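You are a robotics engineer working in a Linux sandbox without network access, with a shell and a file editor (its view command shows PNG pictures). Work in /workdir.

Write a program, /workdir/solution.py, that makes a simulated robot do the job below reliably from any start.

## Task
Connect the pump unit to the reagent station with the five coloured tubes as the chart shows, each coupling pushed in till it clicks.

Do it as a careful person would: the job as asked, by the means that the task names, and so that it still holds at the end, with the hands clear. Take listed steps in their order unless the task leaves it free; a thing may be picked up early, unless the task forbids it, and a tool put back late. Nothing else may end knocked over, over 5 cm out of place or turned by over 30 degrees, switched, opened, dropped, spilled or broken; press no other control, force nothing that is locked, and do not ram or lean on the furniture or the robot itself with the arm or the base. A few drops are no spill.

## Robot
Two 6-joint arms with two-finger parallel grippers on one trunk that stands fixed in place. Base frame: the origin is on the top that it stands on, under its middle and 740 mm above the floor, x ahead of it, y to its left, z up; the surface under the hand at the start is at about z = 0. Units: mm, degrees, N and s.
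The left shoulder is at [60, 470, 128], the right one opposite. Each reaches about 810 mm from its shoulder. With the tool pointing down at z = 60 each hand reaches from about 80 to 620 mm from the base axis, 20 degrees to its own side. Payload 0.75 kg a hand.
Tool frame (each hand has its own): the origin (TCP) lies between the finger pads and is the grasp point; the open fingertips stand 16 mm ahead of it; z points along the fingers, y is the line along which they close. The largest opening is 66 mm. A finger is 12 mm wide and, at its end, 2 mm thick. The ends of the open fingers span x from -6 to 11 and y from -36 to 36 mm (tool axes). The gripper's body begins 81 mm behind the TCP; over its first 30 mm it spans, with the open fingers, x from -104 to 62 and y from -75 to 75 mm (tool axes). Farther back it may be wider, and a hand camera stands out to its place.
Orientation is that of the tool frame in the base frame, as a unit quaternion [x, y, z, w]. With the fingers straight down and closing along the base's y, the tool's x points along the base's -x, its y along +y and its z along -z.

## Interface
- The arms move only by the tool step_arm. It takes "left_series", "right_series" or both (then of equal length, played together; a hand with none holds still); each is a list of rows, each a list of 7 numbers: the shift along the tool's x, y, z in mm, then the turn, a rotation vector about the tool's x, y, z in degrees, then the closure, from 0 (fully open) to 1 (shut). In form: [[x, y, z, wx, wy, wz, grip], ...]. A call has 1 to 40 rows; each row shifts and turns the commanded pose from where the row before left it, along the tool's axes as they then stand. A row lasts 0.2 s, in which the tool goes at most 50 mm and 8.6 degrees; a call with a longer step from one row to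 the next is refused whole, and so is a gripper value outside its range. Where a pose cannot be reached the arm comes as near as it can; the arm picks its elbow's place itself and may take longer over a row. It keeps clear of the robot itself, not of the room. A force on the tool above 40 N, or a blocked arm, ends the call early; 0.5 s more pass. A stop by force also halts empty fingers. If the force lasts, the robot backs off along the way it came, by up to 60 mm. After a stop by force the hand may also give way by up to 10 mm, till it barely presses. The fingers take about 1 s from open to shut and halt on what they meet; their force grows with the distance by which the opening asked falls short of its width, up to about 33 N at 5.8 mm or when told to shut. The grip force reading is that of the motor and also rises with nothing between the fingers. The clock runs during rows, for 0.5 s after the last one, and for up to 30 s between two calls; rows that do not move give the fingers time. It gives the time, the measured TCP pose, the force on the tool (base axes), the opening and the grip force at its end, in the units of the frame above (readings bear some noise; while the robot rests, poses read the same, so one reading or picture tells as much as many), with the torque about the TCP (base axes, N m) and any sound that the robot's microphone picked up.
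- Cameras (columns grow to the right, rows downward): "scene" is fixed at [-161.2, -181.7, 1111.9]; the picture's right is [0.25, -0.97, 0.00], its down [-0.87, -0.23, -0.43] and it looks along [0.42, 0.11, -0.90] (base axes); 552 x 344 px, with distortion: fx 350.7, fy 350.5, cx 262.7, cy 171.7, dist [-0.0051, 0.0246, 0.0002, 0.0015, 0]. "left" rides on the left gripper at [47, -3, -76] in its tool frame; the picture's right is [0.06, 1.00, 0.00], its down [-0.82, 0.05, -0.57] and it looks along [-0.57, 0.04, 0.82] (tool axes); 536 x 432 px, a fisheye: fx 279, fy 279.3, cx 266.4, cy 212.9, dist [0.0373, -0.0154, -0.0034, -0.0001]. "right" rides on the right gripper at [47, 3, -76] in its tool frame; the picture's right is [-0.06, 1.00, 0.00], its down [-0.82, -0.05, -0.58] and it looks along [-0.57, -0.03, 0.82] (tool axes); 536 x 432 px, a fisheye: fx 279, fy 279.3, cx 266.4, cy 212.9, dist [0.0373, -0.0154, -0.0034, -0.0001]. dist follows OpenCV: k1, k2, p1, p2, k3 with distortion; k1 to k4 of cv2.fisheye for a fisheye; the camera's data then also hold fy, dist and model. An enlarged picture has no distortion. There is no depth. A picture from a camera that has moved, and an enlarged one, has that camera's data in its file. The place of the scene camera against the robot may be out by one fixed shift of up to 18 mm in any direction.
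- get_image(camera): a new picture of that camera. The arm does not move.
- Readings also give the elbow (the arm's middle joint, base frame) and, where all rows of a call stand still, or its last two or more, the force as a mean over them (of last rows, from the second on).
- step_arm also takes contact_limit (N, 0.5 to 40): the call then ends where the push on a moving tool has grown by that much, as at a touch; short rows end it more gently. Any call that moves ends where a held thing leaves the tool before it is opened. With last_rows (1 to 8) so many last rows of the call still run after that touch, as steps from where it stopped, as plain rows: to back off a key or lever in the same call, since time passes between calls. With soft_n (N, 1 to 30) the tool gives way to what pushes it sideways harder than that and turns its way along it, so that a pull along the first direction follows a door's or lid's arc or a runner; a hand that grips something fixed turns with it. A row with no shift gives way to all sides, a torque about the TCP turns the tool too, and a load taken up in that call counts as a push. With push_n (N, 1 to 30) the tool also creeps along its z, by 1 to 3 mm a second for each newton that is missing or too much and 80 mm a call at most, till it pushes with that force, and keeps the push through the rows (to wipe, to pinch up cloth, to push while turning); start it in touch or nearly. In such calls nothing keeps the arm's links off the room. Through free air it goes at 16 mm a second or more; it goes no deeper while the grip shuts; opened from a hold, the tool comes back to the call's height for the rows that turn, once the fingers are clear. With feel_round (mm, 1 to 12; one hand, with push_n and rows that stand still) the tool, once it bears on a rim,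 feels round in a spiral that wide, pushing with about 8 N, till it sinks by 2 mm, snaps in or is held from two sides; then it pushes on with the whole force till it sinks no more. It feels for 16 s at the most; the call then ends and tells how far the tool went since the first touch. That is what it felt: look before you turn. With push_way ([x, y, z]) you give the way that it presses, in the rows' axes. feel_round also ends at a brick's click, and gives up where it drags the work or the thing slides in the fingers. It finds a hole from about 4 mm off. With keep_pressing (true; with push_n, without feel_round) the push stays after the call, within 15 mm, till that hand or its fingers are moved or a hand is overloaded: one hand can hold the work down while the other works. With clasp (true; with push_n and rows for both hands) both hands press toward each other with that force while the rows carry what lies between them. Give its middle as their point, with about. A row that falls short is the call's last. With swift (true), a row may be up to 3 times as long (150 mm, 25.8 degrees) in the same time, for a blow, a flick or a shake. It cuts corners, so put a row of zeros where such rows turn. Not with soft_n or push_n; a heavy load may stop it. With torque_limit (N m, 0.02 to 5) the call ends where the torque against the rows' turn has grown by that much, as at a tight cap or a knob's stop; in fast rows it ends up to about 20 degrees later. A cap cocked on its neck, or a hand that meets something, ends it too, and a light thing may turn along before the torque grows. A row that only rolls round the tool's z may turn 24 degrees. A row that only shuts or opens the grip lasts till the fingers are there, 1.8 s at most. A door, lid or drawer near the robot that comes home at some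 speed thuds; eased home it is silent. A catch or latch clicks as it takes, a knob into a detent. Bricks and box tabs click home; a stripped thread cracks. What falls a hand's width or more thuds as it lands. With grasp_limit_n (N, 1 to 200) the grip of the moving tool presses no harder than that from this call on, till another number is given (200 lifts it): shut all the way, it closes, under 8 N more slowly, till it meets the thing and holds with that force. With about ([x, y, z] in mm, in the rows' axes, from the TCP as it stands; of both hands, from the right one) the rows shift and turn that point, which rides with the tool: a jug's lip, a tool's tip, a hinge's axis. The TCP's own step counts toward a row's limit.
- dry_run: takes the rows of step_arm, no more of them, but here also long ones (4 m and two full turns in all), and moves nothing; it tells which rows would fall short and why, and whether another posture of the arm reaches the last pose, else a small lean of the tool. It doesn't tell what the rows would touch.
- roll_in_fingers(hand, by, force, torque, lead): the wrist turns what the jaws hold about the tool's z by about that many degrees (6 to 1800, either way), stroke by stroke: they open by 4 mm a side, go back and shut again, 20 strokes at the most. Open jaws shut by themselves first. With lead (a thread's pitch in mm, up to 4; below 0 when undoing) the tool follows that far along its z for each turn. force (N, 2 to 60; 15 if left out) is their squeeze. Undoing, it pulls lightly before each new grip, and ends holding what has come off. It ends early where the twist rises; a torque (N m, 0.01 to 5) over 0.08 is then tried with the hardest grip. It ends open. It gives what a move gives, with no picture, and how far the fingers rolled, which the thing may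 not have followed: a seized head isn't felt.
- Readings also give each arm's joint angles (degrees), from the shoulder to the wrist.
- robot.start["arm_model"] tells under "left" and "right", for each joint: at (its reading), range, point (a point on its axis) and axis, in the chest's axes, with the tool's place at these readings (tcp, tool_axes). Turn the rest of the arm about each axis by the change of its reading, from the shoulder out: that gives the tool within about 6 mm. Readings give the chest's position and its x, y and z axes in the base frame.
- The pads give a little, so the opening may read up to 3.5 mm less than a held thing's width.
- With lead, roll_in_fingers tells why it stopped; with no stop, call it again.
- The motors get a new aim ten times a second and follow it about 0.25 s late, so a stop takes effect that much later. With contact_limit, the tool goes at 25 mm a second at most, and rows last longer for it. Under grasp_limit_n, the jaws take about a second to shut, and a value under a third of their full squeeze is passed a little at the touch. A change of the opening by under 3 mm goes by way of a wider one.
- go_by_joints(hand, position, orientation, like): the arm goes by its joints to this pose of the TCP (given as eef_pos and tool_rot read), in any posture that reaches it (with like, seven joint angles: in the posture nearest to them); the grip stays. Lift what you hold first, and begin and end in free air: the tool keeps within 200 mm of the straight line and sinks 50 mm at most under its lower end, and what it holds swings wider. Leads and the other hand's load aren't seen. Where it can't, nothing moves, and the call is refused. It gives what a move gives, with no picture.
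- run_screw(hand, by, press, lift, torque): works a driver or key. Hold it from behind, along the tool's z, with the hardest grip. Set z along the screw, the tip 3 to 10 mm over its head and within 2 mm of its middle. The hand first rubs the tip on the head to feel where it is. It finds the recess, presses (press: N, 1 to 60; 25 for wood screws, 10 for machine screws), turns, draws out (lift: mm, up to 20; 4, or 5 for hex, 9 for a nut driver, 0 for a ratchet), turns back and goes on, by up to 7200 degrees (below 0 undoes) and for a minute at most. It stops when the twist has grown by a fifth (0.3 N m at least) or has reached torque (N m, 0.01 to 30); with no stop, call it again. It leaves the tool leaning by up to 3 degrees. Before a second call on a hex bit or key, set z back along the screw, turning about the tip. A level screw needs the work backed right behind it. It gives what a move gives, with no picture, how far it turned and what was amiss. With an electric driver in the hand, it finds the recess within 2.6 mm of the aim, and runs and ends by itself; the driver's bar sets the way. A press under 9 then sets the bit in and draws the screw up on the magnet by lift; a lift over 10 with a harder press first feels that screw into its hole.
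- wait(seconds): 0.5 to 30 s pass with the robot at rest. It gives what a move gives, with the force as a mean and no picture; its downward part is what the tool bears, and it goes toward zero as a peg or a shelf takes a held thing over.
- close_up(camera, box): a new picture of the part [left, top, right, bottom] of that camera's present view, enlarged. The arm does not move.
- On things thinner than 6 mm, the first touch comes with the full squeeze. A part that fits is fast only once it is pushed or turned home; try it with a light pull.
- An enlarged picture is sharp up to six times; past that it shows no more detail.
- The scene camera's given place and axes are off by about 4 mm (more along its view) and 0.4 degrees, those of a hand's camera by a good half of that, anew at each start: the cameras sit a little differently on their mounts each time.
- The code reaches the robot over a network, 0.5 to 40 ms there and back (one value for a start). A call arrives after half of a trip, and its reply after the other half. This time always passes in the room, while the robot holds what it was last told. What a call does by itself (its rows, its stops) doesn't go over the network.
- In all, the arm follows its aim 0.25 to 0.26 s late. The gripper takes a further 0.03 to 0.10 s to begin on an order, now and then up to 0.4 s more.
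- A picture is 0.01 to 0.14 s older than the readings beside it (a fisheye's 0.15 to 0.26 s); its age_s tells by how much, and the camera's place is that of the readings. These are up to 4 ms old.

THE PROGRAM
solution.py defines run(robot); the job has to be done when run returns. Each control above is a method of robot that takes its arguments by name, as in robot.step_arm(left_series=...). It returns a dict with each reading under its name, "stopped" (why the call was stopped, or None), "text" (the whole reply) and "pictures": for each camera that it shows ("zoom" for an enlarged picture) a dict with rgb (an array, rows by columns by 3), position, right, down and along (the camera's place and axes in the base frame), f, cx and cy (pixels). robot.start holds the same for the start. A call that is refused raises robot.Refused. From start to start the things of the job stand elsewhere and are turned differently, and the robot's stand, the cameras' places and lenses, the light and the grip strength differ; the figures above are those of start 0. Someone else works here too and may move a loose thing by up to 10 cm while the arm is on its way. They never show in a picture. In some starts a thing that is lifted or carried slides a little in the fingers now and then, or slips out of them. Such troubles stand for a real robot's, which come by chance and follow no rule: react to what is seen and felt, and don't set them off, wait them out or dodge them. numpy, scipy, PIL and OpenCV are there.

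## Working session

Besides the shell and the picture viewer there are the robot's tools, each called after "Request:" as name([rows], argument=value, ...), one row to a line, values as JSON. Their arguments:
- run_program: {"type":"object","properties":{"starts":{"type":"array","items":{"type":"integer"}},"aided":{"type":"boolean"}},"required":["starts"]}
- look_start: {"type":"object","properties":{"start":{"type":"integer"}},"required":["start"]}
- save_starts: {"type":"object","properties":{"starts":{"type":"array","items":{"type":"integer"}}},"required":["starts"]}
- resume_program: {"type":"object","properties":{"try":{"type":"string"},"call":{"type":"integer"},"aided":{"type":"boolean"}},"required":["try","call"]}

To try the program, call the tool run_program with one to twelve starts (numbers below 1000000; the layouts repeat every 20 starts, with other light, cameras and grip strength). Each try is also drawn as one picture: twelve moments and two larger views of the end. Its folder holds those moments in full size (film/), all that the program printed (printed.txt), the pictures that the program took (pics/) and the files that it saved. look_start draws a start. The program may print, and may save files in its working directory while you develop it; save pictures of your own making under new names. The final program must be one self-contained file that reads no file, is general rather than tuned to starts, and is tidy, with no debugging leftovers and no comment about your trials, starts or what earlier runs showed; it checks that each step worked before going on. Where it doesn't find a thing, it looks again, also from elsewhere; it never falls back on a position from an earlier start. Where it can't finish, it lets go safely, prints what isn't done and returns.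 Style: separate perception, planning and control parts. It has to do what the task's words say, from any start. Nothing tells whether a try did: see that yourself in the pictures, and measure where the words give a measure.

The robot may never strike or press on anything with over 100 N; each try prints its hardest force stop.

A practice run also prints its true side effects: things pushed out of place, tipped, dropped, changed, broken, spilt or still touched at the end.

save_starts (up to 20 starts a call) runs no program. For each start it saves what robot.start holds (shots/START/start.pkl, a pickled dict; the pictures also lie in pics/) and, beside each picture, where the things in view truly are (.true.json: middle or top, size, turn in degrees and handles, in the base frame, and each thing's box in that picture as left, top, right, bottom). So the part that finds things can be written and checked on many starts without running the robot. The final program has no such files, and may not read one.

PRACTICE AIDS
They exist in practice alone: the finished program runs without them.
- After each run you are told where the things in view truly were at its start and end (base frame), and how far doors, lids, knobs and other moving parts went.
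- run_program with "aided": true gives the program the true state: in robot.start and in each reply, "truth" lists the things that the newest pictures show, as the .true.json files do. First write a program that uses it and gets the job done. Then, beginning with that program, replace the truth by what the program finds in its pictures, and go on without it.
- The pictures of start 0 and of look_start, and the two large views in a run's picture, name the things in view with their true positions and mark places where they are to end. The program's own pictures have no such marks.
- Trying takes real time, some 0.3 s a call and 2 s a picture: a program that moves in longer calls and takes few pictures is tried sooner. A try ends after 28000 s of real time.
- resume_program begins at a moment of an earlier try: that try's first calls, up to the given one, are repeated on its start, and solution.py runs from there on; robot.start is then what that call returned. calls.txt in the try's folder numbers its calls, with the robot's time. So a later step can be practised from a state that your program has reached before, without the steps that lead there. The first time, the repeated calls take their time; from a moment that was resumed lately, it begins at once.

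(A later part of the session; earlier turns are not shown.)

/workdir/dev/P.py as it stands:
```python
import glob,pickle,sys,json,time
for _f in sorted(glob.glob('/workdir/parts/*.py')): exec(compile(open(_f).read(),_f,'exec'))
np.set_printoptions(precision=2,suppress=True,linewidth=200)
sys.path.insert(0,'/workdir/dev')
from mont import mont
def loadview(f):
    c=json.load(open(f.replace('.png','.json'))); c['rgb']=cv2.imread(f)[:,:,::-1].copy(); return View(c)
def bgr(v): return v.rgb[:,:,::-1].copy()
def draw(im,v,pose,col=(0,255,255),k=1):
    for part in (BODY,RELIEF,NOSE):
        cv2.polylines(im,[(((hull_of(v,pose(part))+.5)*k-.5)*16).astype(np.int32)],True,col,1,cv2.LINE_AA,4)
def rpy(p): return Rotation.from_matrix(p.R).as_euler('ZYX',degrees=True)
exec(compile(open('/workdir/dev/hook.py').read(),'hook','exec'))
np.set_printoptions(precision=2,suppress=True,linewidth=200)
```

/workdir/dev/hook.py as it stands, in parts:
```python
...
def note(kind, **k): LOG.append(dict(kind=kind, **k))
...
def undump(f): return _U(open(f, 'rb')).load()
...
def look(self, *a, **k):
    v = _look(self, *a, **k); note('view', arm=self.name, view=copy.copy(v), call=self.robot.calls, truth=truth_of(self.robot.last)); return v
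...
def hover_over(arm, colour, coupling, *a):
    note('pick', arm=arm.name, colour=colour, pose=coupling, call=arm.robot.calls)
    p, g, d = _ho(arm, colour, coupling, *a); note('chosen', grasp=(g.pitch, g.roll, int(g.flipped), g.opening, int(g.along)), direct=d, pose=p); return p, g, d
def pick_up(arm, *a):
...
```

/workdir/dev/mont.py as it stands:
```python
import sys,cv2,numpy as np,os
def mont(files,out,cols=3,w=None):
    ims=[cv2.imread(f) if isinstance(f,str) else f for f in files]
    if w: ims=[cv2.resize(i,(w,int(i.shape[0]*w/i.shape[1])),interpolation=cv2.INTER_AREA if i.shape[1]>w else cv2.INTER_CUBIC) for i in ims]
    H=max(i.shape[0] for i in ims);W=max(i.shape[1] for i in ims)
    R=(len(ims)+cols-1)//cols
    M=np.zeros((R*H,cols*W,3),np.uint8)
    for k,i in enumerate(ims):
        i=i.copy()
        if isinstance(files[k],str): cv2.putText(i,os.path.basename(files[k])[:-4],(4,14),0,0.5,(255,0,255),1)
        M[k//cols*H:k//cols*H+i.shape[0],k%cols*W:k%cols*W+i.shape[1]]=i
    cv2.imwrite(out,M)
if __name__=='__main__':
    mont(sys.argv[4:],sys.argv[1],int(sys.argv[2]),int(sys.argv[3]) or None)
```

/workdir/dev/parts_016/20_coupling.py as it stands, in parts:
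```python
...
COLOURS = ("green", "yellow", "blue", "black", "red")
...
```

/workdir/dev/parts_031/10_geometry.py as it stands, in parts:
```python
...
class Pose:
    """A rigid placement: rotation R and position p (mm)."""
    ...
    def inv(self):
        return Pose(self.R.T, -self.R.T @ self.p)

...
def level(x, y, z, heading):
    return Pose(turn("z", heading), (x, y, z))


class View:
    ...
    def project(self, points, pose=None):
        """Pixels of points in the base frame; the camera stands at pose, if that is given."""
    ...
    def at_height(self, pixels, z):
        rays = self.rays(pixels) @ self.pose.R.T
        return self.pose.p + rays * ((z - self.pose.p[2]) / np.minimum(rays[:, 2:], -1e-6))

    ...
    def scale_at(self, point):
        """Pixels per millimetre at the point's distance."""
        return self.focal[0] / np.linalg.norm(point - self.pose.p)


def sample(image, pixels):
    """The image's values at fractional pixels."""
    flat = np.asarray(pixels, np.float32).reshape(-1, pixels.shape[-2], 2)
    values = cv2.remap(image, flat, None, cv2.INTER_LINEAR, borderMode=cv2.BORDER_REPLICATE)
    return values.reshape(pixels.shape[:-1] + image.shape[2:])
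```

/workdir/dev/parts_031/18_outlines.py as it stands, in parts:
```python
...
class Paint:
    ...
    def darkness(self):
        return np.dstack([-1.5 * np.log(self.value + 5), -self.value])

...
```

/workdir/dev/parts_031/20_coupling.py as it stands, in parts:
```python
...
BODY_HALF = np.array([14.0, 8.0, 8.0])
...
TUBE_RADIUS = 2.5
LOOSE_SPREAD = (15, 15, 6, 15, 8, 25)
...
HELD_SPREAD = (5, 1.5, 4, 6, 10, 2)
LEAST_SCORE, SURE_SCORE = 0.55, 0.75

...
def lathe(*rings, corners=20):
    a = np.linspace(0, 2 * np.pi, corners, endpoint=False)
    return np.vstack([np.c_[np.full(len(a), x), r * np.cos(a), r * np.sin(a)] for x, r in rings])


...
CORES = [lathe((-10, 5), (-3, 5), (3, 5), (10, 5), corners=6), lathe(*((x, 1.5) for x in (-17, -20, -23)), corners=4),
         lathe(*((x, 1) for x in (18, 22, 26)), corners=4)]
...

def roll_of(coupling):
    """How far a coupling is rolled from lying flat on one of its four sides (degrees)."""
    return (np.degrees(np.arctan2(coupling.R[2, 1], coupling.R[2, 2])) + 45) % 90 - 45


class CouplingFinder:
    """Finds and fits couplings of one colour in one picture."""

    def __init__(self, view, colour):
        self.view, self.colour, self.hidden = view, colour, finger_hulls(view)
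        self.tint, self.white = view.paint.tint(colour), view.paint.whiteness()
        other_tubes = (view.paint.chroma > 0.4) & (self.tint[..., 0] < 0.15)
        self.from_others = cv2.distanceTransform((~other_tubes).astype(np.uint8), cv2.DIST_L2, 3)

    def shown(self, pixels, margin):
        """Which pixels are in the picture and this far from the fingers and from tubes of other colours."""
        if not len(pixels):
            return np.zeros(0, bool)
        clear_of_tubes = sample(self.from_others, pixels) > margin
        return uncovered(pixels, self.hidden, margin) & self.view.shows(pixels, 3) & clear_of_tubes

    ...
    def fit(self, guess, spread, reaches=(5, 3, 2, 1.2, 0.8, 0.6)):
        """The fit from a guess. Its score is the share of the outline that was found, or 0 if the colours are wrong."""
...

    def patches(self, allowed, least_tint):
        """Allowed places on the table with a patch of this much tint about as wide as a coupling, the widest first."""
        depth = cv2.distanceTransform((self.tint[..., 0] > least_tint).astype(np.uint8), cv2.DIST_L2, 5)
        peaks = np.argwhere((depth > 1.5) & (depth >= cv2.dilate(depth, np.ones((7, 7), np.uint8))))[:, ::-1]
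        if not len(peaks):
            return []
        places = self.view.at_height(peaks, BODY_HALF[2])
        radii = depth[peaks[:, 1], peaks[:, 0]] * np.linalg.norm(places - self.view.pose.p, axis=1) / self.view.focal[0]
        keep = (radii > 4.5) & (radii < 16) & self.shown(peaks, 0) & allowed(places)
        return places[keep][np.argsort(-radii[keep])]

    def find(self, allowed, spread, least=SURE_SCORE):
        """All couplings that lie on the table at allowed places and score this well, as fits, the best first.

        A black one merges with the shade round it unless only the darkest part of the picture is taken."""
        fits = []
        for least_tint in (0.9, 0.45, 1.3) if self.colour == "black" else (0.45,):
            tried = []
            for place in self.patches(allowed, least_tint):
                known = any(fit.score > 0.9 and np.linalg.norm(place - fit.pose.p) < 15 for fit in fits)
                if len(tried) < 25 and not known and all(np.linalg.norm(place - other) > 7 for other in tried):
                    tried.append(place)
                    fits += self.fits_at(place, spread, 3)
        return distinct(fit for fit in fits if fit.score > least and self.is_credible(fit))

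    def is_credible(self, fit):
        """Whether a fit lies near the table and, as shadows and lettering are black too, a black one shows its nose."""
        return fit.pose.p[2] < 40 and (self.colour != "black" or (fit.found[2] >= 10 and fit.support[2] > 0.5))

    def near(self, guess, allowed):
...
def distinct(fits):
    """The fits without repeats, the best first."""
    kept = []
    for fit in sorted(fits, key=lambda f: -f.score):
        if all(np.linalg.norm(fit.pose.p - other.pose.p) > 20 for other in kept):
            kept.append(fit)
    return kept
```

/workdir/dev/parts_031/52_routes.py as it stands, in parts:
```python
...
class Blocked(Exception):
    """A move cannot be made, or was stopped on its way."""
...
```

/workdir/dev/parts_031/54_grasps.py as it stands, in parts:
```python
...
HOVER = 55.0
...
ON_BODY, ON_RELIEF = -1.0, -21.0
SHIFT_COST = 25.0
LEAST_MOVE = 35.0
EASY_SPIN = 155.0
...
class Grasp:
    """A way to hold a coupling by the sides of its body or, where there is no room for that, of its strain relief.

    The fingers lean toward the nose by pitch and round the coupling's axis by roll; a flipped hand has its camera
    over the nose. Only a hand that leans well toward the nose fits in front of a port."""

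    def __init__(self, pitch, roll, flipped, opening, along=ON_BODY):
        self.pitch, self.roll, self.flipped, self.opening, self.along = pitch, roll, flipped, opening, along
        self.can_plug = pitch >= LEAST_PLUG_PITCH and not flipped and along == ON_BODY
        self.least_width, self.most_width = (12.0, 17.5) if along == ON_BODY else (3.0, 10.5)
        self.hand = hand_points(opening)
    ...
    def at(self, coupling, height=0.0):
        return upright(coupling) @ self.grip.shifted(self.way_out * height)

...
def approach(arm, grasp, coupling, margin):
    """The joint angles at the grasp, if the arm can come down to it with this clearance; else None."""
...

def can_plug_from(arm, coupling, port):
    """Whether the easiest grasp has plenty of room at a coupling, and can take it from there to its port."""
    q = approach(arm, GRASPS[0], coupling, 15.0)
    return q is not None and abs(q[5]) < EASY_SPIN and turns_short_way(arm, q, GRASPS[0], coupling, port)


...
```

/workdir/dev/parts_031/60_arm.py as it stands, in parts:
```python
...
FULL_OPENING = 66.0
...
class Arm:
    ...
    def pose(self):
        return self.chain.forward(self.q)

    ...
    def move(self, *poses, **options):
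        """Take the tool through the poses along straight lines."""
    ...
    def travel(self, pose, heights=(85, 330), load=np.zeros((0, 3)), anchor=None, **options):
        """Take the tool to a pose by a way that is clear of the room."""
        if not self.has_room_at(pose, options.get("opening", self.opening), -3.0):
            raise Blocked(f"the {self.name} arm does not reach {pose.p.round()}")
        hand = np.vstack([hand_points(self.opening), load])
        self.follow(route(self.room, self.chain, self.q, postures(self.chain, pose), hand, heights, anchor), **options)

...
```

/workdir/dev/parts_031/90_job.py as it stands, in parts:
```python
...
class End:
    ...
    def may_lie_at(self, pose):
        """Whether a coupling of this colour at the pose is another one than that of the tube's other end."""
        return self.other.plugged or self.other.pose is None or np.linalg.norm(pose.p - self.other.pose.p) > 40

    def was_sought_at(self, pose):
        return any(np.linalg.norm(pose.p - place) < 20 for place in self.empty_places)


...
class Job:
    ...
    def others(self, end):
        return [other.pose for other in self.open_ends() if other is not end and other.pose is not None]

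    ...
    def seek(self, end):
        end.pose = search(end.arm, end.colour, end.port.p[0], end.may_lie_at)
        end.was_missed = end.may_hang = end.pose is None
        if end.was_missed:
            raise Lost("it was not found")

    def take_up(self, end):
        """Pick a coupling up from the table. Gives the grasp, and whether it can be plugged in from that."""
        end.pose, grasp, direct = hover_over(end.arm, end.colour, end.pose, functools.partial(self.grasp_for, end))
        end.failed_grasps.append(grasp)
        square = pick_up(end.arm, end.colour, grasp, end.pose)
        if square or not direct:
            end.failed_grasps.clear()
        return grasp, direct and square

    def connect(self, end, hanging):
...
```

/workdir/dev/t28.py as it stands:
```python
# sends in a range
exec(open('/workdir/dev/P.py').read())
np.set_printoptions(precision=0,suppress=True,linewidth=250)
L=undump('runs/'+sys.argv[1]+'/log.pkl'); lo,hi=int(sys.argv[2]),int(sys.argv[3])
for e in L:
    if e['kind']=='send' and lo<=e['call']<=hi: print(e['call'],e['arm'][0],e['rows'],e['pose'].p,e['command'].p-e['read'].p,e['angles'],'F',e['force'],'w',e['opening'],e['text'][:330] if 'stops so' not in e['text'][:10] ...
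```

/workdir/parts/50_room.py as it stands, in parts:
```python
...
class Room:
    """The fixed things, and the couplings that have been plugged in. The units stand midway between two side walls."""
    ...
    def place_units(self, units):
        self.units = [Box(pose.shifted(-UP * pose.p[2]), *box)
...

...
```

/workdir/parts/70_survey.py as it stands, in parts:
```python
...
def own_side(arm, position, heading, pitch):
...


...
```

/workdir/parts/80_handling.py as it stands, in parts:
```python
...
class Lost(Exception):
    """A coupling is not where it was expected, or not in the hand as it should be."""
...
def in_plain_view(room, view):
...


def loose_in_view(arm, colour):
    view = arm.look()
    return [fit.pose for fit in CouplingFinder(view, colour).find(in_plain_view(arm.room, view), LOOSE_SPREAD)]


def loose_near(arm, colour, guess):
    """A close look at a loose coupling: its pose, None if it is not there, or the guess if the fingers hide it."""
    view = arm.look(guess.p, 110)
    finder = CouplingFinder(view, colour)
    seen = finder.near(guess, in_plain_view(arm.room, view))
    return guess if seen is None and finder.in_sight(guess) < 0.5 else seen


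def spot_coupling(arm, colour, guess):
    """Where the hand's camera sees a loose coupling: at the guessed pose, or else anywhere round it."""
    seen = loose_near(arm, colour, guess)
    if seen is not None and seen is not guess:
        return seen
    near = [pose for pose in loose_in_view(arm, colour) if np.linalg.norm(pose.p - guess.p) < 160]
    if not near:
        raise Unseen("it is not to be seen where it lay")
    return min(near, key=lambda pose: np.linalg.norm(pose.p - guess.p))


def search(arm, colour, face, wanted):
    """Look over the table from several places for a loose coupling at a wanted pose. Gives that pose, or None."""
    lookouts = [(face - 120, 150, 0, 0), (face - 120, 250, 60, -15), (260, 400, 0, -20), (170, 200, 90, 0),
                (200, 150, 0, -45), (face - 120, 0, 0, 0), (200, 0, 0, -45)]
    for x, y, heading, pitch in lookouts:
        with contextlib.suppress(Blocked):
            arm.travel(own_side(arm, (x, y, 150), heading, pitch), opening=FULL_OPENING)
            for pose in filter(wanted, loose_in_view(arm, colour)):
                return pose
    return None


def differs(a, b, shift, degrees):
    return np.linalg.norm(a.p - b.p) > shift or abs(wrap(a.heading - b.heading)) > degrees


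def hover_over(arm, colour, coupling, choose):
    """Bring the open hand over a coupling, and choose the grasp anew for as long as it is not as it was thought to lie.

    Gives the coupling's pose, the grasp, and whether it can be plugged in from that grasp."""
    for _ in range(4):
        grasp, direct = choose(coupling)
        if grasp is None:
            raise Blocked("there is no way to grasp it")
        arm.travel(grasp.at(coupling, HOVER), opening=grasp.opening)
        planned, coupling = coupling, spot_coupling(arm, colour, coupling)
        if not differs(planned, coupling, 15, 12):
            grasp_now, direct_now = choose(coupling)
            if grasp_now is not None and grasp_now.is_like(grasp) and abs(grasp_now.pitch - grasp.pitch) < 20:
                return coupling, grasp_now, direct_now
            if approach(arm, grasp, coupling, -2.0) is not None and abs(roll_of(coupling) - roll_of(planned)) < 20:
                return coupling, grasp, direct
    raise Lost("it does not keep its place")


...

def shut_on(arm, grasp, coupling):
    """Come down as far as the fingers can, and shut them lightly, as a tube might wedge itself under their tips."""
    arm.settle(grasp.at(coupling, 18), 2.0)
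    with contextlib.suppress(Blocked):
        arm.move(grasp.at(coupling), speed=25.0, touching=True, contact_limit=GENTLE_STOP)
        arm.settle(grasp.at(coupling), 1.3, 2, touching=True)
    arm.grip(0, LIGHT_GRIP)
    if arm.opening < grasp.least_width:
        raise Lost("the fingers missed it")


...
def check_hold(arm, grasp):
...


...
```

```bash
cd /workdir; python3 - <<'E'
def sub(f, *pairs):
    p='parts/'+f+'.py'; s=open(p).read()
    for a,b in pairs:
        assert s.count(a)==1,(f,a,s.count(a))
        s=s.replace(a,b)
    open(p,'w').write(s)
sub('20_coupling',
("LEAST_SCORE, SURE_SCORE = 0.55, 0.75","LEAST_SCORE, LIKELY_SCORE, SURE_SCORE = 0.55, 0.65, 0.75"),
("""

def roll_of(coupling):""","""ROUND_NOSE = level(21, 0, 0, 0)(lathe((0, 8), corners=24)[:, ::-1])
STRETCH = np.array([[(x, y, 0) for x in range(-15, 16, 5)] for y in (0, -7, 7, -12, 12)])


def roll_of(coupling):"""),
("""    \"\"\"Finds and fits couplings of one colour in one picture.\"\"\"
""","""    \"\"\"Finds and fits couplings of one colour in one picture.

    Black merges with the shade round it, so it is sought at several depths of darkness.\"\"\"
"""),
("""        other_tubes = (view""","""        self.least_tints = (0.9, 0.45, 1.3) if colour == "black" else (0.45,)
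        other_tubes = (view"""),
("""    def patches(self, allowed, least_tint):
        \"\"\"Allowed places on the table with a patch of this much tint about as wide as a coupling, the widest first.\"\"\"
""","""    def patches(self, allowed, least_tint, radius):
        \"\"\"Allowed places on the table with a patch of this much tint and about this radius, the widest first.\"\"\"
"""),
("self.view.at_height(peaks, BODY_HALF[2])","self.view.at_height(peaks, radius)"),
("(radii > 4.5) & (radii < 16) & self.shown","(radii > 0.56 * radius) & (radii < 2 * radius) & self.shown"),
("""the best first.

        A black one merges with the shade round it unless only the darkest part of the picture is taken.\"\"\"
        fits = []
        for least_tint in (0.9, 0.45, 1.3) if self.colour == "black" else (0.45,):
            tried = []
            for place in self.patches(allowed, least_tint):
""","""the best first.\"\"\"
        fits = []
        for least_tint in self.least_tints:
            tried = []
            for place in self.patches(allowed, least_tint, BODY_HALF[2]):
"""),
("""        return fit.pose.p[2] < 40 and (self.colour != "black" or (fit.found[2] >= 10 and fit.support[2] > 0.5))
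""","""        nose_outlined = fit.found[2] >= 10 and fit.support[2] > 0.5
        return fit.pose.p[2] < 40 and (self.colour != "black" or nose_outlined or self.has_bright_nose(fit.pose))

    def has_bright_nose(self, pose):
        nose, ground = (sample(self.white, self.view.project(pose(part)))[:, 1] for part in (CORES[2], ROUND_NOSE))
        return np.percentile(nose, 75) > 1.3 * np.median(ground)

    def likely(self, allowed):
        \"\"\"The poses of the couplings at allowed places, with doubtful ones last and only if their nose stands out.\"\"\"
        fits = self.find(allowed, LOOSE_SPREAD, LIKELY_SCORE)
        return [fit.pose for fit in fits if fit.score > SURE_SCORE or self.has_bright_nose(fit.pose)]

    def stretches(self, allowed):
        \"\"\"Poses, heading either way along the tube, of allowed places where it lies straight and clear of others.\"\"\"
        poses = []
        for place in (place for tint in self.least_tints for place in self.patches(allowed, tint, TUBE_RADIUS)):
            guesses = [level(*place, heading) for heading in range(0, 180, 6)]
            pixels = self.view.project([guess(STRETCH) for guess in guesses])
            tints = sample(self.tint, pixels)[..., 0]
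            ridges = tints[:, 0] - tints[:, 1:3].max(1)
            k = np.argmax(ridges.mean(1))
            if ridges[k].min() > 0.35 and self.shown(pixels[k].reshape(-1, 2), 2 * self.view.scale_at(place)).all():
                poses.append(guesses[k])
        return poses
"""))

sub('54_grasps',
("""    \"\"\"A way to hold a coupling by the sides of its body or, where there is no room for that, of its strain relief.
""","""    \"\"\"A way to hold a coupling by the sides of its body or, where there is no room for that, farther back along it.
"""),
("""def can_plug_from(""","""def choose_tube_grasp(arm, stretches, coupling):
    \"\"\"A grasp of the stretch of tube that is nearest to a coupling and has plenty of room; or None.

    With it comes the pose that the coupling would have if the tube ran straight on from there.\"\"\"
    for stretch in sorted(stretches, key=lambda stretch: np.linalg.norm(stretch.p - coupling.p)):
        way = stretch.inv()(coupling.p)
        behind = np.linalg.norm(way)
        ahead = stretch @ level(0, 0, 1, 180 * (way[0] < 0)) @ Pose(None, (behind, 0, 0))
        for pitch, flipped in itertools.product((0, 15, -15), (False, True)):
            grasp = Grasp(pitch, 0, flipped, 20, -behind)
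            if TUBE_GRASPS[0] < behind < TUBE_GRASPS[1] and approach(arm, grasp, ahead, 10.0) is not None:
                return grasp, ahead
    return None


def can_plug_from("""),
("SHIFT_COST = 25.0\n","TUBE_GRASPS = (45.0, 200.0)\nSHIFT_COST = 25.0\n"))

p='parts/80_handling.py'; s=open(p).read()
a=s.index('def loose_in_view('); b=s.index('def loose_near(')
s=s[:a]+'''def loose_in(view, colour, room):
    return CouplingFinder(view, colour).likely(in_plain_view(room, view))


'''+s[b:]
s=s.replace("near = [pose for pose in loose_in_view(arm, colour) if np.linalg.norm(pose.p - guess.p) < 160]",
            "near = [pose for pose in loose_in(arm.look(), colour, arm.room) if np.linalg.norm(pose.p - guess.p) < 160]")
a=s.index('def search('); b=s.index('def differs(')
s=s[:a]+'''def views_round(arm, face):
    """Pictures of the table from one lookout after another; face is how far ahead the units stand."""
    lookouts = [(face - 120, 150, 0, 0), (face - 120, 250, 60, -15), (260, 400, 0, -20), (170, 200, 90, 0),
                (200, 150, 0, -45), (face - 120, 0, 0, 0), (150, 50, 150, 15), (100, 200, 120, -15)]
    for x, y, heading, pitch in lookouts:
        with contextlib.suppress(Blocked):
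            arm.travel(own_side(arm, (x, y, 150), heading, pitch), opening=FULL_OPENING)
            yield arm.look()


def search(arm, colour, face, wanted):
    """Look over the table from several places for a loose coupling at a wanted pose. Gives that pose, or None."""
    poses = (pose for view in views_round(arm, face) for pose in loose_in(view, colour, arm.room))
    return next(filter(wanted, poses), None)


'''+s[b:]
s=s.replace('''    Gives the coupling's pose, the grasp, and whether it can be plugged in from that grasp."""''',
'''    Gives the coupling's pose, the grasp (None if there is none), and whether it can be plugged in from that grasp."""''')
s=s.replace('''            raise Blocked("there is no way to grasp it")''','''            return coupling, None, False''')
s=s.replace('''def shut_on(arm, grasp, coupling):''','''def pick_up_by_tube(arm, colour, coupling, face):
    """Lift the tube, with a light grip, close behind a coupling that cannot be grasped itself. Gives the grasp."""
    def hover_at_tube(views):
        for view in views:
            stretches = CouplingFinder(view, colour).stretches(in_plain_view(arm.room, view))
            hold = choose_tube_grasp(arm, stretches, coupling)
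            if hold:
                arm.travel(hold[0].at(hold[1], HOVER), opening=hold[0].opening)
                return hold
        raise Lost("neither it nor its tube can be grasped")

    grasp, ahead = hover_at_tube(views_round(arm, face))
    grasp, ahead = hover_at_tube([arm.look(grasp.at(ahead).p, 110)])
    arm.move(grasp.at(ahead, 18), speed=90.0)
    shut_on(arm, grasp, ahead)
    arm.move(grasp.at(ahead, HOVER), speed=80.0)
    check_hold(arm, grasp)
    return grasp


def shut_on(arm, grasp, coupling):''')
open(p,'w').write(s)

sub('90_job',
("""        end.pose = search(end.arm, end.colour, end.port.p[0], end.may_lie_at)
        end.was_missed = end.may_hang = end.pose is None
        if end.was_missed:
""","""        end.pose = search(end.arm, end.colour, end.port.p[0], end.may_lie_at)
        end.was_missed = end.may_hang = end.pose is None
        if end.was_missed:
            end.empty_places.clear()
"""),
("""        \"\"\"Whether a coupling of this colour at the pose is another one than that of the tube's other end.\"\"\"
        return self.other.plugged or self.other.pose is None or np.linalg.norm(pose.p - self.other.pose.p) > 40
""","""        \"\"\"Whether what looks like a coupling of this colour is neither the tube's other end nor a false alarm.\"\"\"
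        other = None if self.other.plugged else self.other.pose
        return (other is None or np.linalg.norm(pose.p - other.p) > 40) and not self.was_sought_at(pose)
"""),
("""        \"\"\"Pick a coupling up from the table. Gives the grasp, and whether it can be plugged in from that.\"\"\"
        end.pose, grasp, direct = hover_over(end.arm, end.colour, end.pose, functools.partial(self.grasp_for, end))
""","""        \"\"\"Pick a coupling up from the table. Gives the grasp, and whether it can be plugged in from that.

        One that cannot be grasped where it lies, or has got away from three grasps in a row, is taken by its tube.\"\"\"
        end.pose, grasp, direct = hover_over(end.arm, end.colour, end.pose, functools.partial(self.grasp_for, end))
        if grasp is None or len(end.failed_grasps) >= 3:
            end.failed_grasps.clear()
            return pick_up_by_tube(end.arm, end.colour, end.pose, end.port.p[0]), False
"""))
E
grep -n '.\{121,\}' parts/*.py | cut -c7-; sed -n 24,34p parts/20_coupling.py
python3 - <<'E'
p='/workdir/dev/hook.py'; s=open(p).read()
s=s.replace("note('chosen', grasp=(g.pitch, g.roll, int(g.flipped), g.opening, int(g.along)), direct=d, pose=p)","note('chosen', grasp=(g.pitch, g.roll, int(g.flipped), g.opening, int(g.along)) if g else (0, 0, 0, 0, -99), direct=d, pose=p)")
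open(p,'w').write(s)
E
cat > dev/t53.py <<'E'
exec(open('/workdir/dev/P.py').read())
print(ROUND_NOSE[::6])
L=undump('runs/031_start169/log.pkl'); job=[e for e in L if e['kind']=='job'][0]; room=Room(); room.place_units(job['units']); out=[]
for e in L:
    if e['kind']=='view' and e['call'] in (277,288,290,294,296):
        v=e['view']; print(e['call'],[(p.p.round(),round(p.heading)) for p in loose_in(v,'black',room)])
        im=cv2.resize(bgr(v),None,fx=1.5,fy=1.5)
        for c in COLOURS:
            t=time.time(); S=CouplingFinder(v,c).stretches(in_plain_view(room,v))
            for s in S: cv2.polylines(im,[(v.project(s([(0,-6,0),(0,6,0)]))*1.5).astype(np.int32)],False,(255,0,255) if c=='black' else (255,255,255),1,cv2.LINE_AA)
        out.append(im[::-1,::-1].copy())
mont(out[:1]+out[2:],'v/a.png',2,700)
E
python3 dev/t53.py
```

```text
BODY = rounded_box(BODY_HALF, 2.75)
RELIEF = lathe((-BODY_HALF[0], 4.3), (RELIEF_END, 3.65))
NOSE = lathe((BODY_HALF[0], 3.0), (NOSE_TIP - 0.5, 3.0), (NOSE_TIP + 0.2, 2.3))
STUB = lathe((RELIEF_END, TUBE_RADIUS), (RELIEF_END - 12, TUBE_RADIUS))
CORES = [lathe((-10, 5), (-3, 5), (3, 5), (10, 5), corners=6), lathe(*((x, 1.5) for x in (-17, -20, -23)), corners=4),
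         lathe(*((x, 1) for x in (18, 22, 26)), corners=4)]
REAR = np.vstack([lathe(*itertools.product((-12, -8, -4), (2.5, 5.5)), corners=8), CORES[1]])
ROUND_NOSE = level(21, 0, 0, 0)(lathe((0, 8), corners=24)[:, ::-1])
STRETCH = np.array([[(x, y, 0) for x in range(-15, 16, 5)] for y in (0, -7, 7, -12, 12)])

[[21.  8.  0.]
 [29.  0.  0.]
 [21. -8.  0.]
 [13. -0.  0.]]
277 [(array([  39., -226.,    4.]), -94)]
288 []
290 []
294 [(array([  48., -219.,   15.]), -103)]
296 []
```

View /workdir/v/a.png

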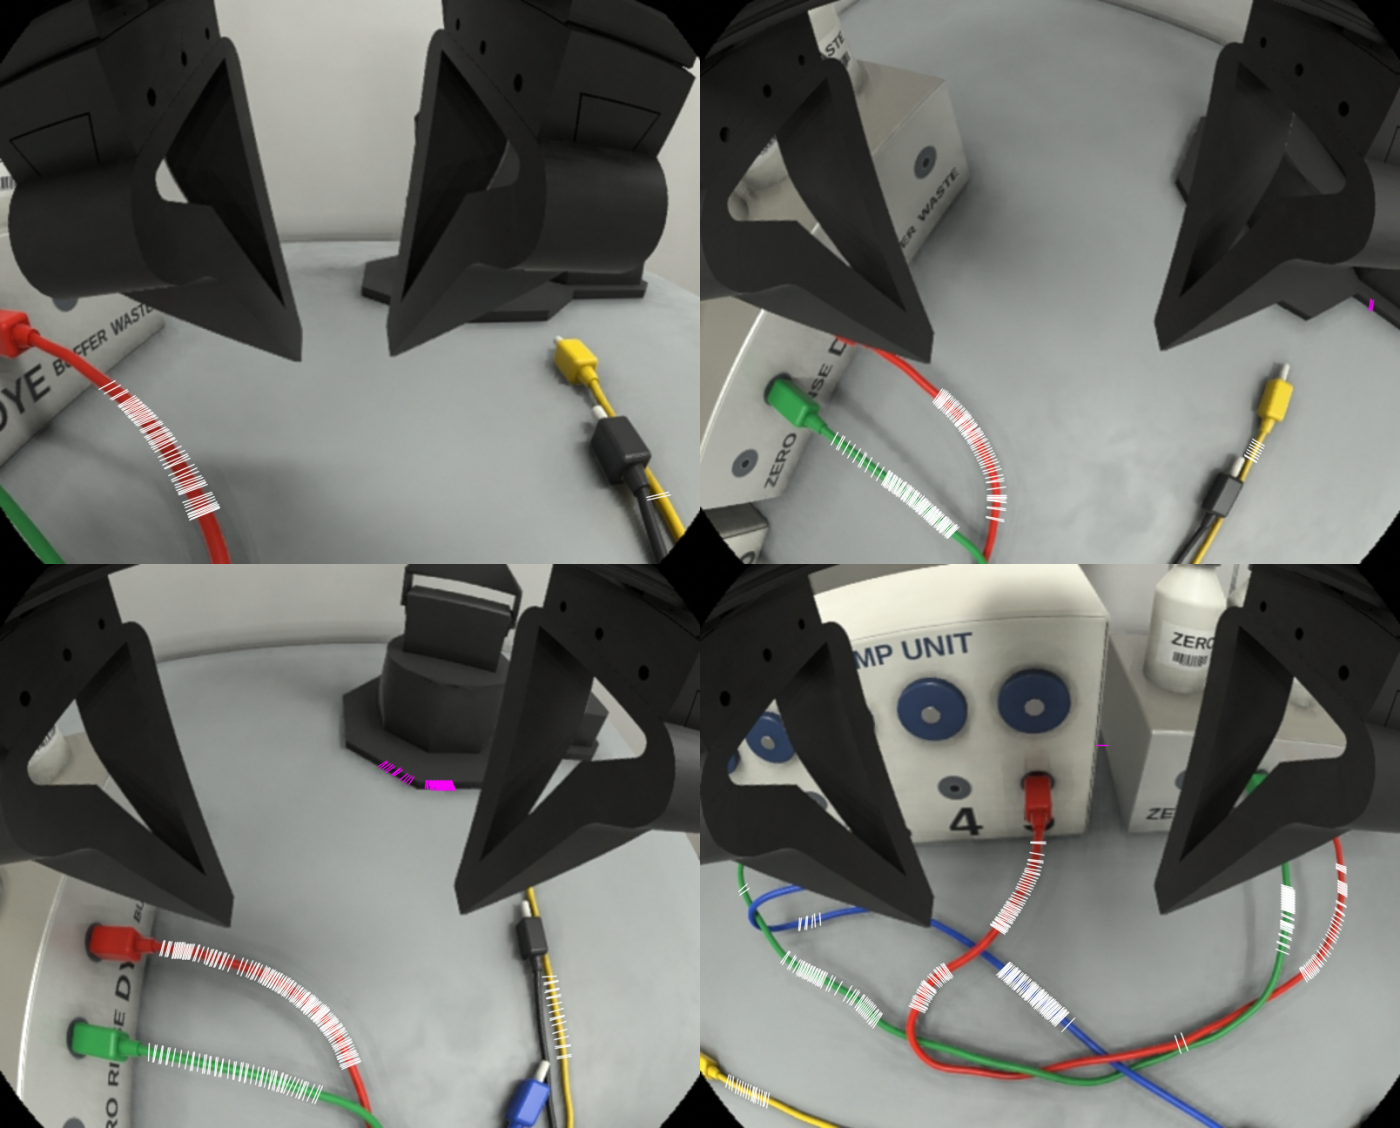

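```bash
cd /workdir; python3 - <<'E'
p='parts/20_coupling.py'; s=open(p).read()
s=s.replace("ROUND_NOSE = level(21, 0, 0, 0)(lathe((0, 8), corners=24)[:, ::-1])","ROUND_NOSE = np.array([(21 + 8 * np.cos(a), 8 * np.sin(a), 0) for a in np.radians(range(0, 360, 15))])")
open(p,'w').write(s)
E
dev/state.sh runs/031_start169 504; dev/build.sh dev/hook.py dev/state.py dev/main.py
```

```text
(no output)
```

Request:
resume_program(try="031_start169", call=504)

```text
start 169: the program ran to its end; ended at 981 s after 56 calls; force stops 0; side effects: none; picture: runs/032_start169/film.png
truly, at the start (base frame, mm): blue tube middle [268.0, 58.0, 5.0]; blue coupling middle [296.0, 344.0, 8.0], turned -6.0 degrees; blue coupling middle [190.0, -216.0, 8.0], turned 155.0 degrees; green tube middle [218.0, -135.0, 4.0]; green coupling middle [229.0, 152.0, 8.0], turned 29.0 degrees; green coupling middle [229.0, -422.0, 8.0], turned -87.0 degrees; red tube middle [208.0, 64.0, 4.0]; red coupling middle [157.0, 347.0, 8.0], turned 134.0 degrees; red coupling middle [265.0, -218.0, 9.0], turned -75.0 degrees; yellow tube middle [70.0, -12.0, 3.0]; yellow coupling middle [114.0, 271.0, 8.0], turned 69.0 degrees; yellow coupling middle [33.0, -297.0, 8.0], turned -34.0 degrees; black tube middle [92.0, 60.0, 4.0]; black coupling middle [13.0, 336.0, 8.0], turned -47.0 degrees; black coupling middle [146.0, -222.0, 8.0], turned -56.0 degrees
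truly, at the end (base frame, mm): blue tube middle [190.0, 40.0, 23.0]; blue coupling middle [298.0, 110.0, 60.0], turned -90.0 degrees; blue coupling middle [298.0, -102.0, 60.0], turned -81.0 degrees; green tube middle [189.0, 30.0, 25.0]; green coupling middle [298.0, 218.0, 60.0], turned 41.0 degrees; green coupling middle [298.0, -156.0, 60.0], turned 168.0 degrees; red tube middle [192.0, -85.0, 40.0]; red coupling middle [298.0, 2.0, 60.0], turned 54.0 degrees; red coupling middle [297.0, -210.0, 60.0], turned -88.0 degrees; yellow tube middle [197.0, -49.0, 41.0]; yellow coupling middle [298.0, 164.0, 60.0], turned 78.0 degrees; yellow coupling middle [298.0, -263.0, 60.0], turned -110.0 degrees; black tube middle [184.0, -139.0, 33.0]; black coupling middle [298.0, 56.0, 60.0], turned 83.0 degrees; black coupling middle [298.0, -318.0, 60.0], turned -52.0 degrees
open: []
```

```bash
cd /workdir; python3 dev/t28.py 032_start169 504 535 | cut -c1-130; python3 dev/story.py runs/032_start169 | cut -c1-200; python3 - <<'E'
exec(open('/workdir/dev/P.py').read())
L=undump('runs/032_start169/log.pkl'); print([e['call'] for e in L if e['kind']=='view' and e['arm']])
E
```

```text
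505 r 11 [ 187. -150.  151.] [1. 5. 5.] [ 67.  -0. 106.   3.  74.  70.] F [-2. -4. -1.] w 66.1 
507 r 10 [ 187. -249.  150.] [ 2. -1.  4.] [ 48. -21. 128.  18.  68. 106.] F [2. 3. 0.] w 66.1 
509 r 19 [  35. -320.   72.] [ 2. -2. -1.] [ 90. -21. 145.  10.  69.  24.] F [0. 1. 2.] w 19.8 
511 r 4 [  51. -288.   73.] [ 0. -0.  2.] [ 92. -25. 147.   3.  58.  23.] F [0. 3. 0.] w 19.8 
512 r 4 [  50. -290.   36.] [ 1. -0. -0.] [ 92. -19. 151.   3.  48.  22.] F [-0.  1.  3.] w 19.8 
513 r 5 [  50. -288.   18.] [ 1. -2. -0.] [ 92. -16. 152.   3.  43.  22.] F [2. 1. 3.] w 19.8 
514 r 3 [  50. -290.   16.] [ 1. -1.  1.] [ 92. -15. 152.   3.  43.  23.] F [ 1. -0.  2.] w 4.1 
515 r 5 [  50. -288.   72.] [2. 4. 7.] [ 92. -25. 146.   3.  58.  23.] F [-0. -0. -4.] w 4.1 
516 r 22 [  44. -273.   78.] [-0.  0.  2.] [ 94. -22. 143.   3.  59. -76.] F [ 0.  4. -0.] w 4.1 
517 r 3 [  44. -273.   43.] [-0. -1. -1.] [ 94. -17. 147.   3.  50. -76.] F [0. 0. 3.] w 4.1 
518 r 5 [  44. -274.   26.] [-0. -1.  0.] [ 94. -14. 149.   3.  45. -76.] F [1. 1. 2.] w 4.1 
519 r 3 [  44. -274.   25.] [ 0. -0.  1.] [ 94. -14. 149.   3.  45. -76.] F [ 0.  0. -0.] w 30.1 
520 r 4 [  44. -273.   78.] [-0.  6.  6.] [ 94. -23. 143.   3.  59. -76.] F [ 0. -0. -4.] w 30.1 
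521 r 28 [ 163. -289.   76.] [1. 4. 4.] [ 94. -15. 148. -38.  64. 128.] F [ 1. -4.  0.] w 25.1 
523 r 5 [ 150. -319.   73.] [3. 3. 2.] [ 90.  -5. 140. -25.  78. 135.] F [ 0. -4. -0.] w 25.1 
525 r 4 [ 148. -327.   37.] [ 2. -0. -0.] [ 90.   0. 144. -26.  70. 140.] F [0. 2. 3.] w 25.1 
527 r 2 [ 148. -325.   38.] [3. 5. 3.] [ 90.  -0. 144. -26.  70. 140.] F [-0. -0. -2.] w 25.1 
528 r 5 [ 147. -329.   22.] [ 2. -1. -1.] [ 90.   3. 145. -26.  66. 143.] F [-1.  1.  8.] w 24.9 
529 r 2 [ 148. -329.   22.] [ 1.  0. -1.] [ 90.   3. 145. -27.  66. 143.] F [-1. -0.  8.] w 24.9 
530 r 2 [ 147. -329.   22.] [ 2. -0. -1.] [ 90.   3. 145. -27.  66. 142.] F [-1. -1.  8.] w 25.0 
531 r 3 [ 147. -328.   21.] [ 2. -0. -0.] [ 90.   3. 145. -26.  66. 142.] F [-1.  0.  5.] w 15.3 
532 r 3 [ 147. -329.   21.] [ 2. -0. -0.] [ 90.   3. 145. -26.  66. 142.] F [-1.  3.  6.] w 14.8 
533 r 5 [ 151. -320.   74.] [3. 4. 4.] [ 89.  -6. 140. -25.  78. 135.] F [-1. -1. -3.] w 14.8 
534 r 7 [ 240. -323.   97.] [3. 1. 2.] [ 68. -28. 152. -44.  51. 100.] F [-0.  3. -0.] w 14.8 
535 r 4 [ 241. -321.   69.] [3. 0. 1.] [ 68. -22. 155. -50.  45. 108.] F [0. 0. 2.] w 14.8 

#504 r black [-8 -404 -116] -> [-8 -404 -2 / -116 3 -5] (0, 0, 0, 0, -99) shift
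#520 r black [171 -290 -8] -> [152 -334 5 / -33 -2 -1] (38, -10, 0, 25, -1) D w14.8 | *13.2 ok
[506, 508, 510, 522, 524, 526, 536]
```

View /workdir/runs/032_start169/film.png

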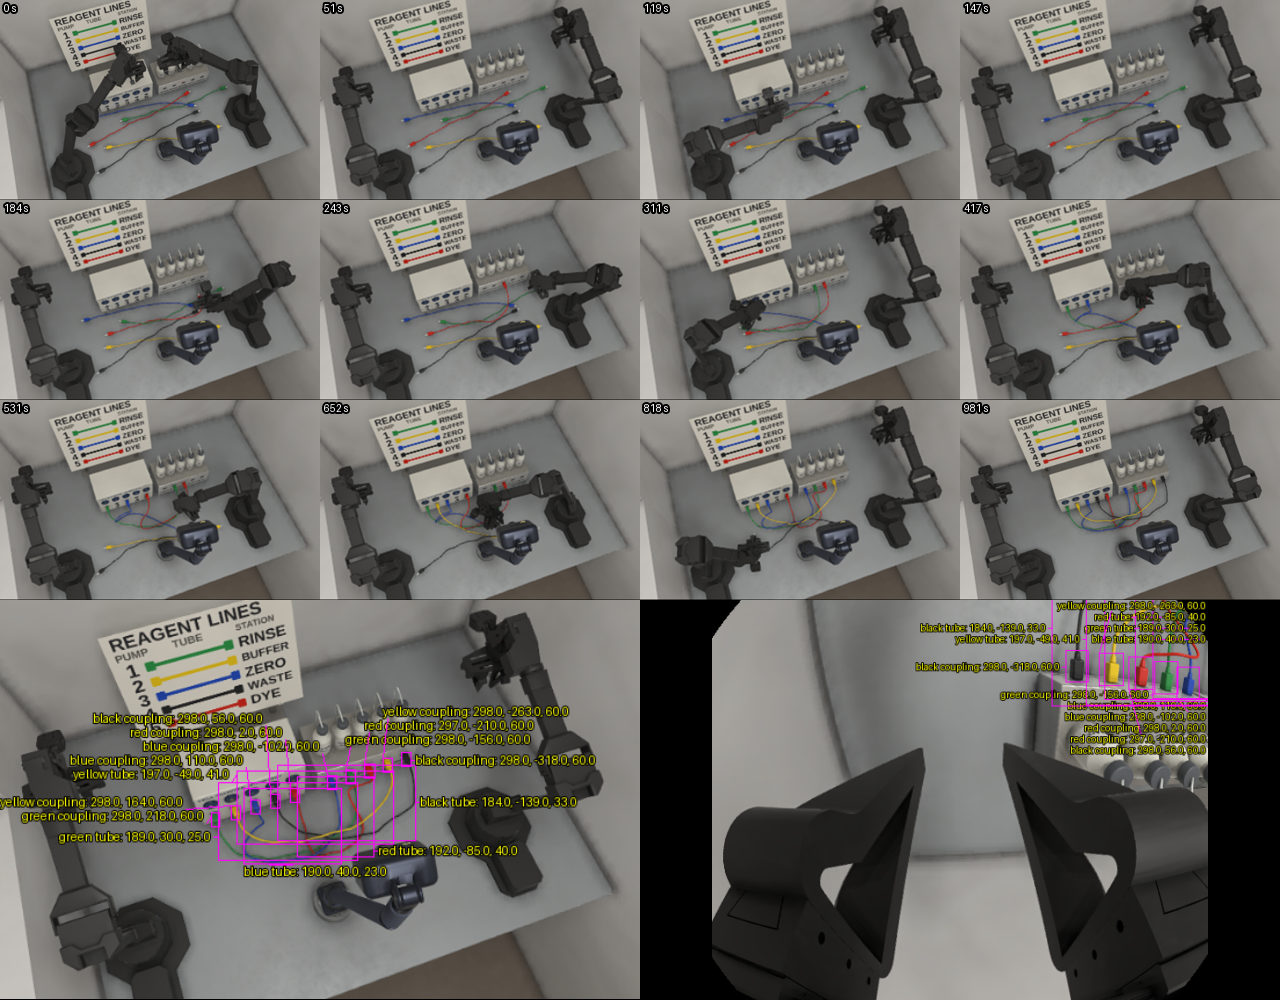

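```bash
cd /workdir && ls parts dev | head -80 && wc -l parts/* && cat dev/build.sh && cat dev/run.py
```

```text
dev:
P.py
an1.py
base.py
build.sh
cal.pkl
cal.py
cal2.py
dims.py
e1.py
e2.py
e3.py
exp.py
expdata.py
fing.pkl
fing.py
geo.py
hook.py
hook_old_tail.txt
inject.py
judge.py
kin0.py
last.py
lean.pkl
main.py
mk2.py
mkexp.py
mkset.py
mont.py
parts_016
parts_017
parts_018
parts_023
parts_025
parts_028
parts_031
pick.py
replay.py
run.py
set16.pkl
sim.py
solution_028_dev.py
state.py
state.sh
steps.py
story.py
survey.pkl
t1.py
t10.py
t11.py
t12.py
t13.py
t14.py
t15.py
t16.py
t17.py
t18.py
t19.py
t2.py
t20.py
t21.py
t22.py
t23.py
t24.py
t25.py
t26.py
t27.py
t28.py
t29.py
t3.py
t30.py
t31.py
t32.py
t33.py
t34.py
t35.py
t36.py
t37.py
t4.py
t40.py
   10 parts/00_head.py
  124 parts/10_geometry.py
   52 parts/15_kinematics.py
  132 parts/18_outlines.py
  211 parts/20_coupling.py
   35 parts/25_fingers.py
   71 parts/30_ports.py
   65 parts/35_chart.py
  126 parts/40_calibration.py
   84 parts/50_room.py
  101 parts/52_routes.py
  152 parts/54_grasps.py
  182 parts/60_arm.py
  114 parts/70_survey.py
  318 parts/80_handling.py
  189 parts/90_job.py
 1966 total
#!/bin/bash
# usage: build.sh [extra files]  -> solution.py
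cd /workdir
python3 - "$@" <<'PY'
import glob,sys
fs=sorted(glob.glob('parts/*.py'))+sys.argv[1:]
open('solution.py','w').write('\n\n\n'.join(open(f).read().strip('\n') for f in fs)+'\n')
PY
python3 -m py_compile solution.py
def run(robot):
    job = Job(robot)
    try:
        job.prepare()
        while job.step():
            pass
    except (Blocked, robot.Refused) as trouble:
        print(f"The work cannot go on: {trouble}")
        for arm in job.arms:
            with contextlib.suppress(Blocked, robot.Refused):
                retire(arm)
    undone = [str(end) for end in job.open_ends()] if job.ends else ["all five tubes"]
    print("Not connected: " + ", ".join(undone) if undone else "All five tubes are connected.")
```

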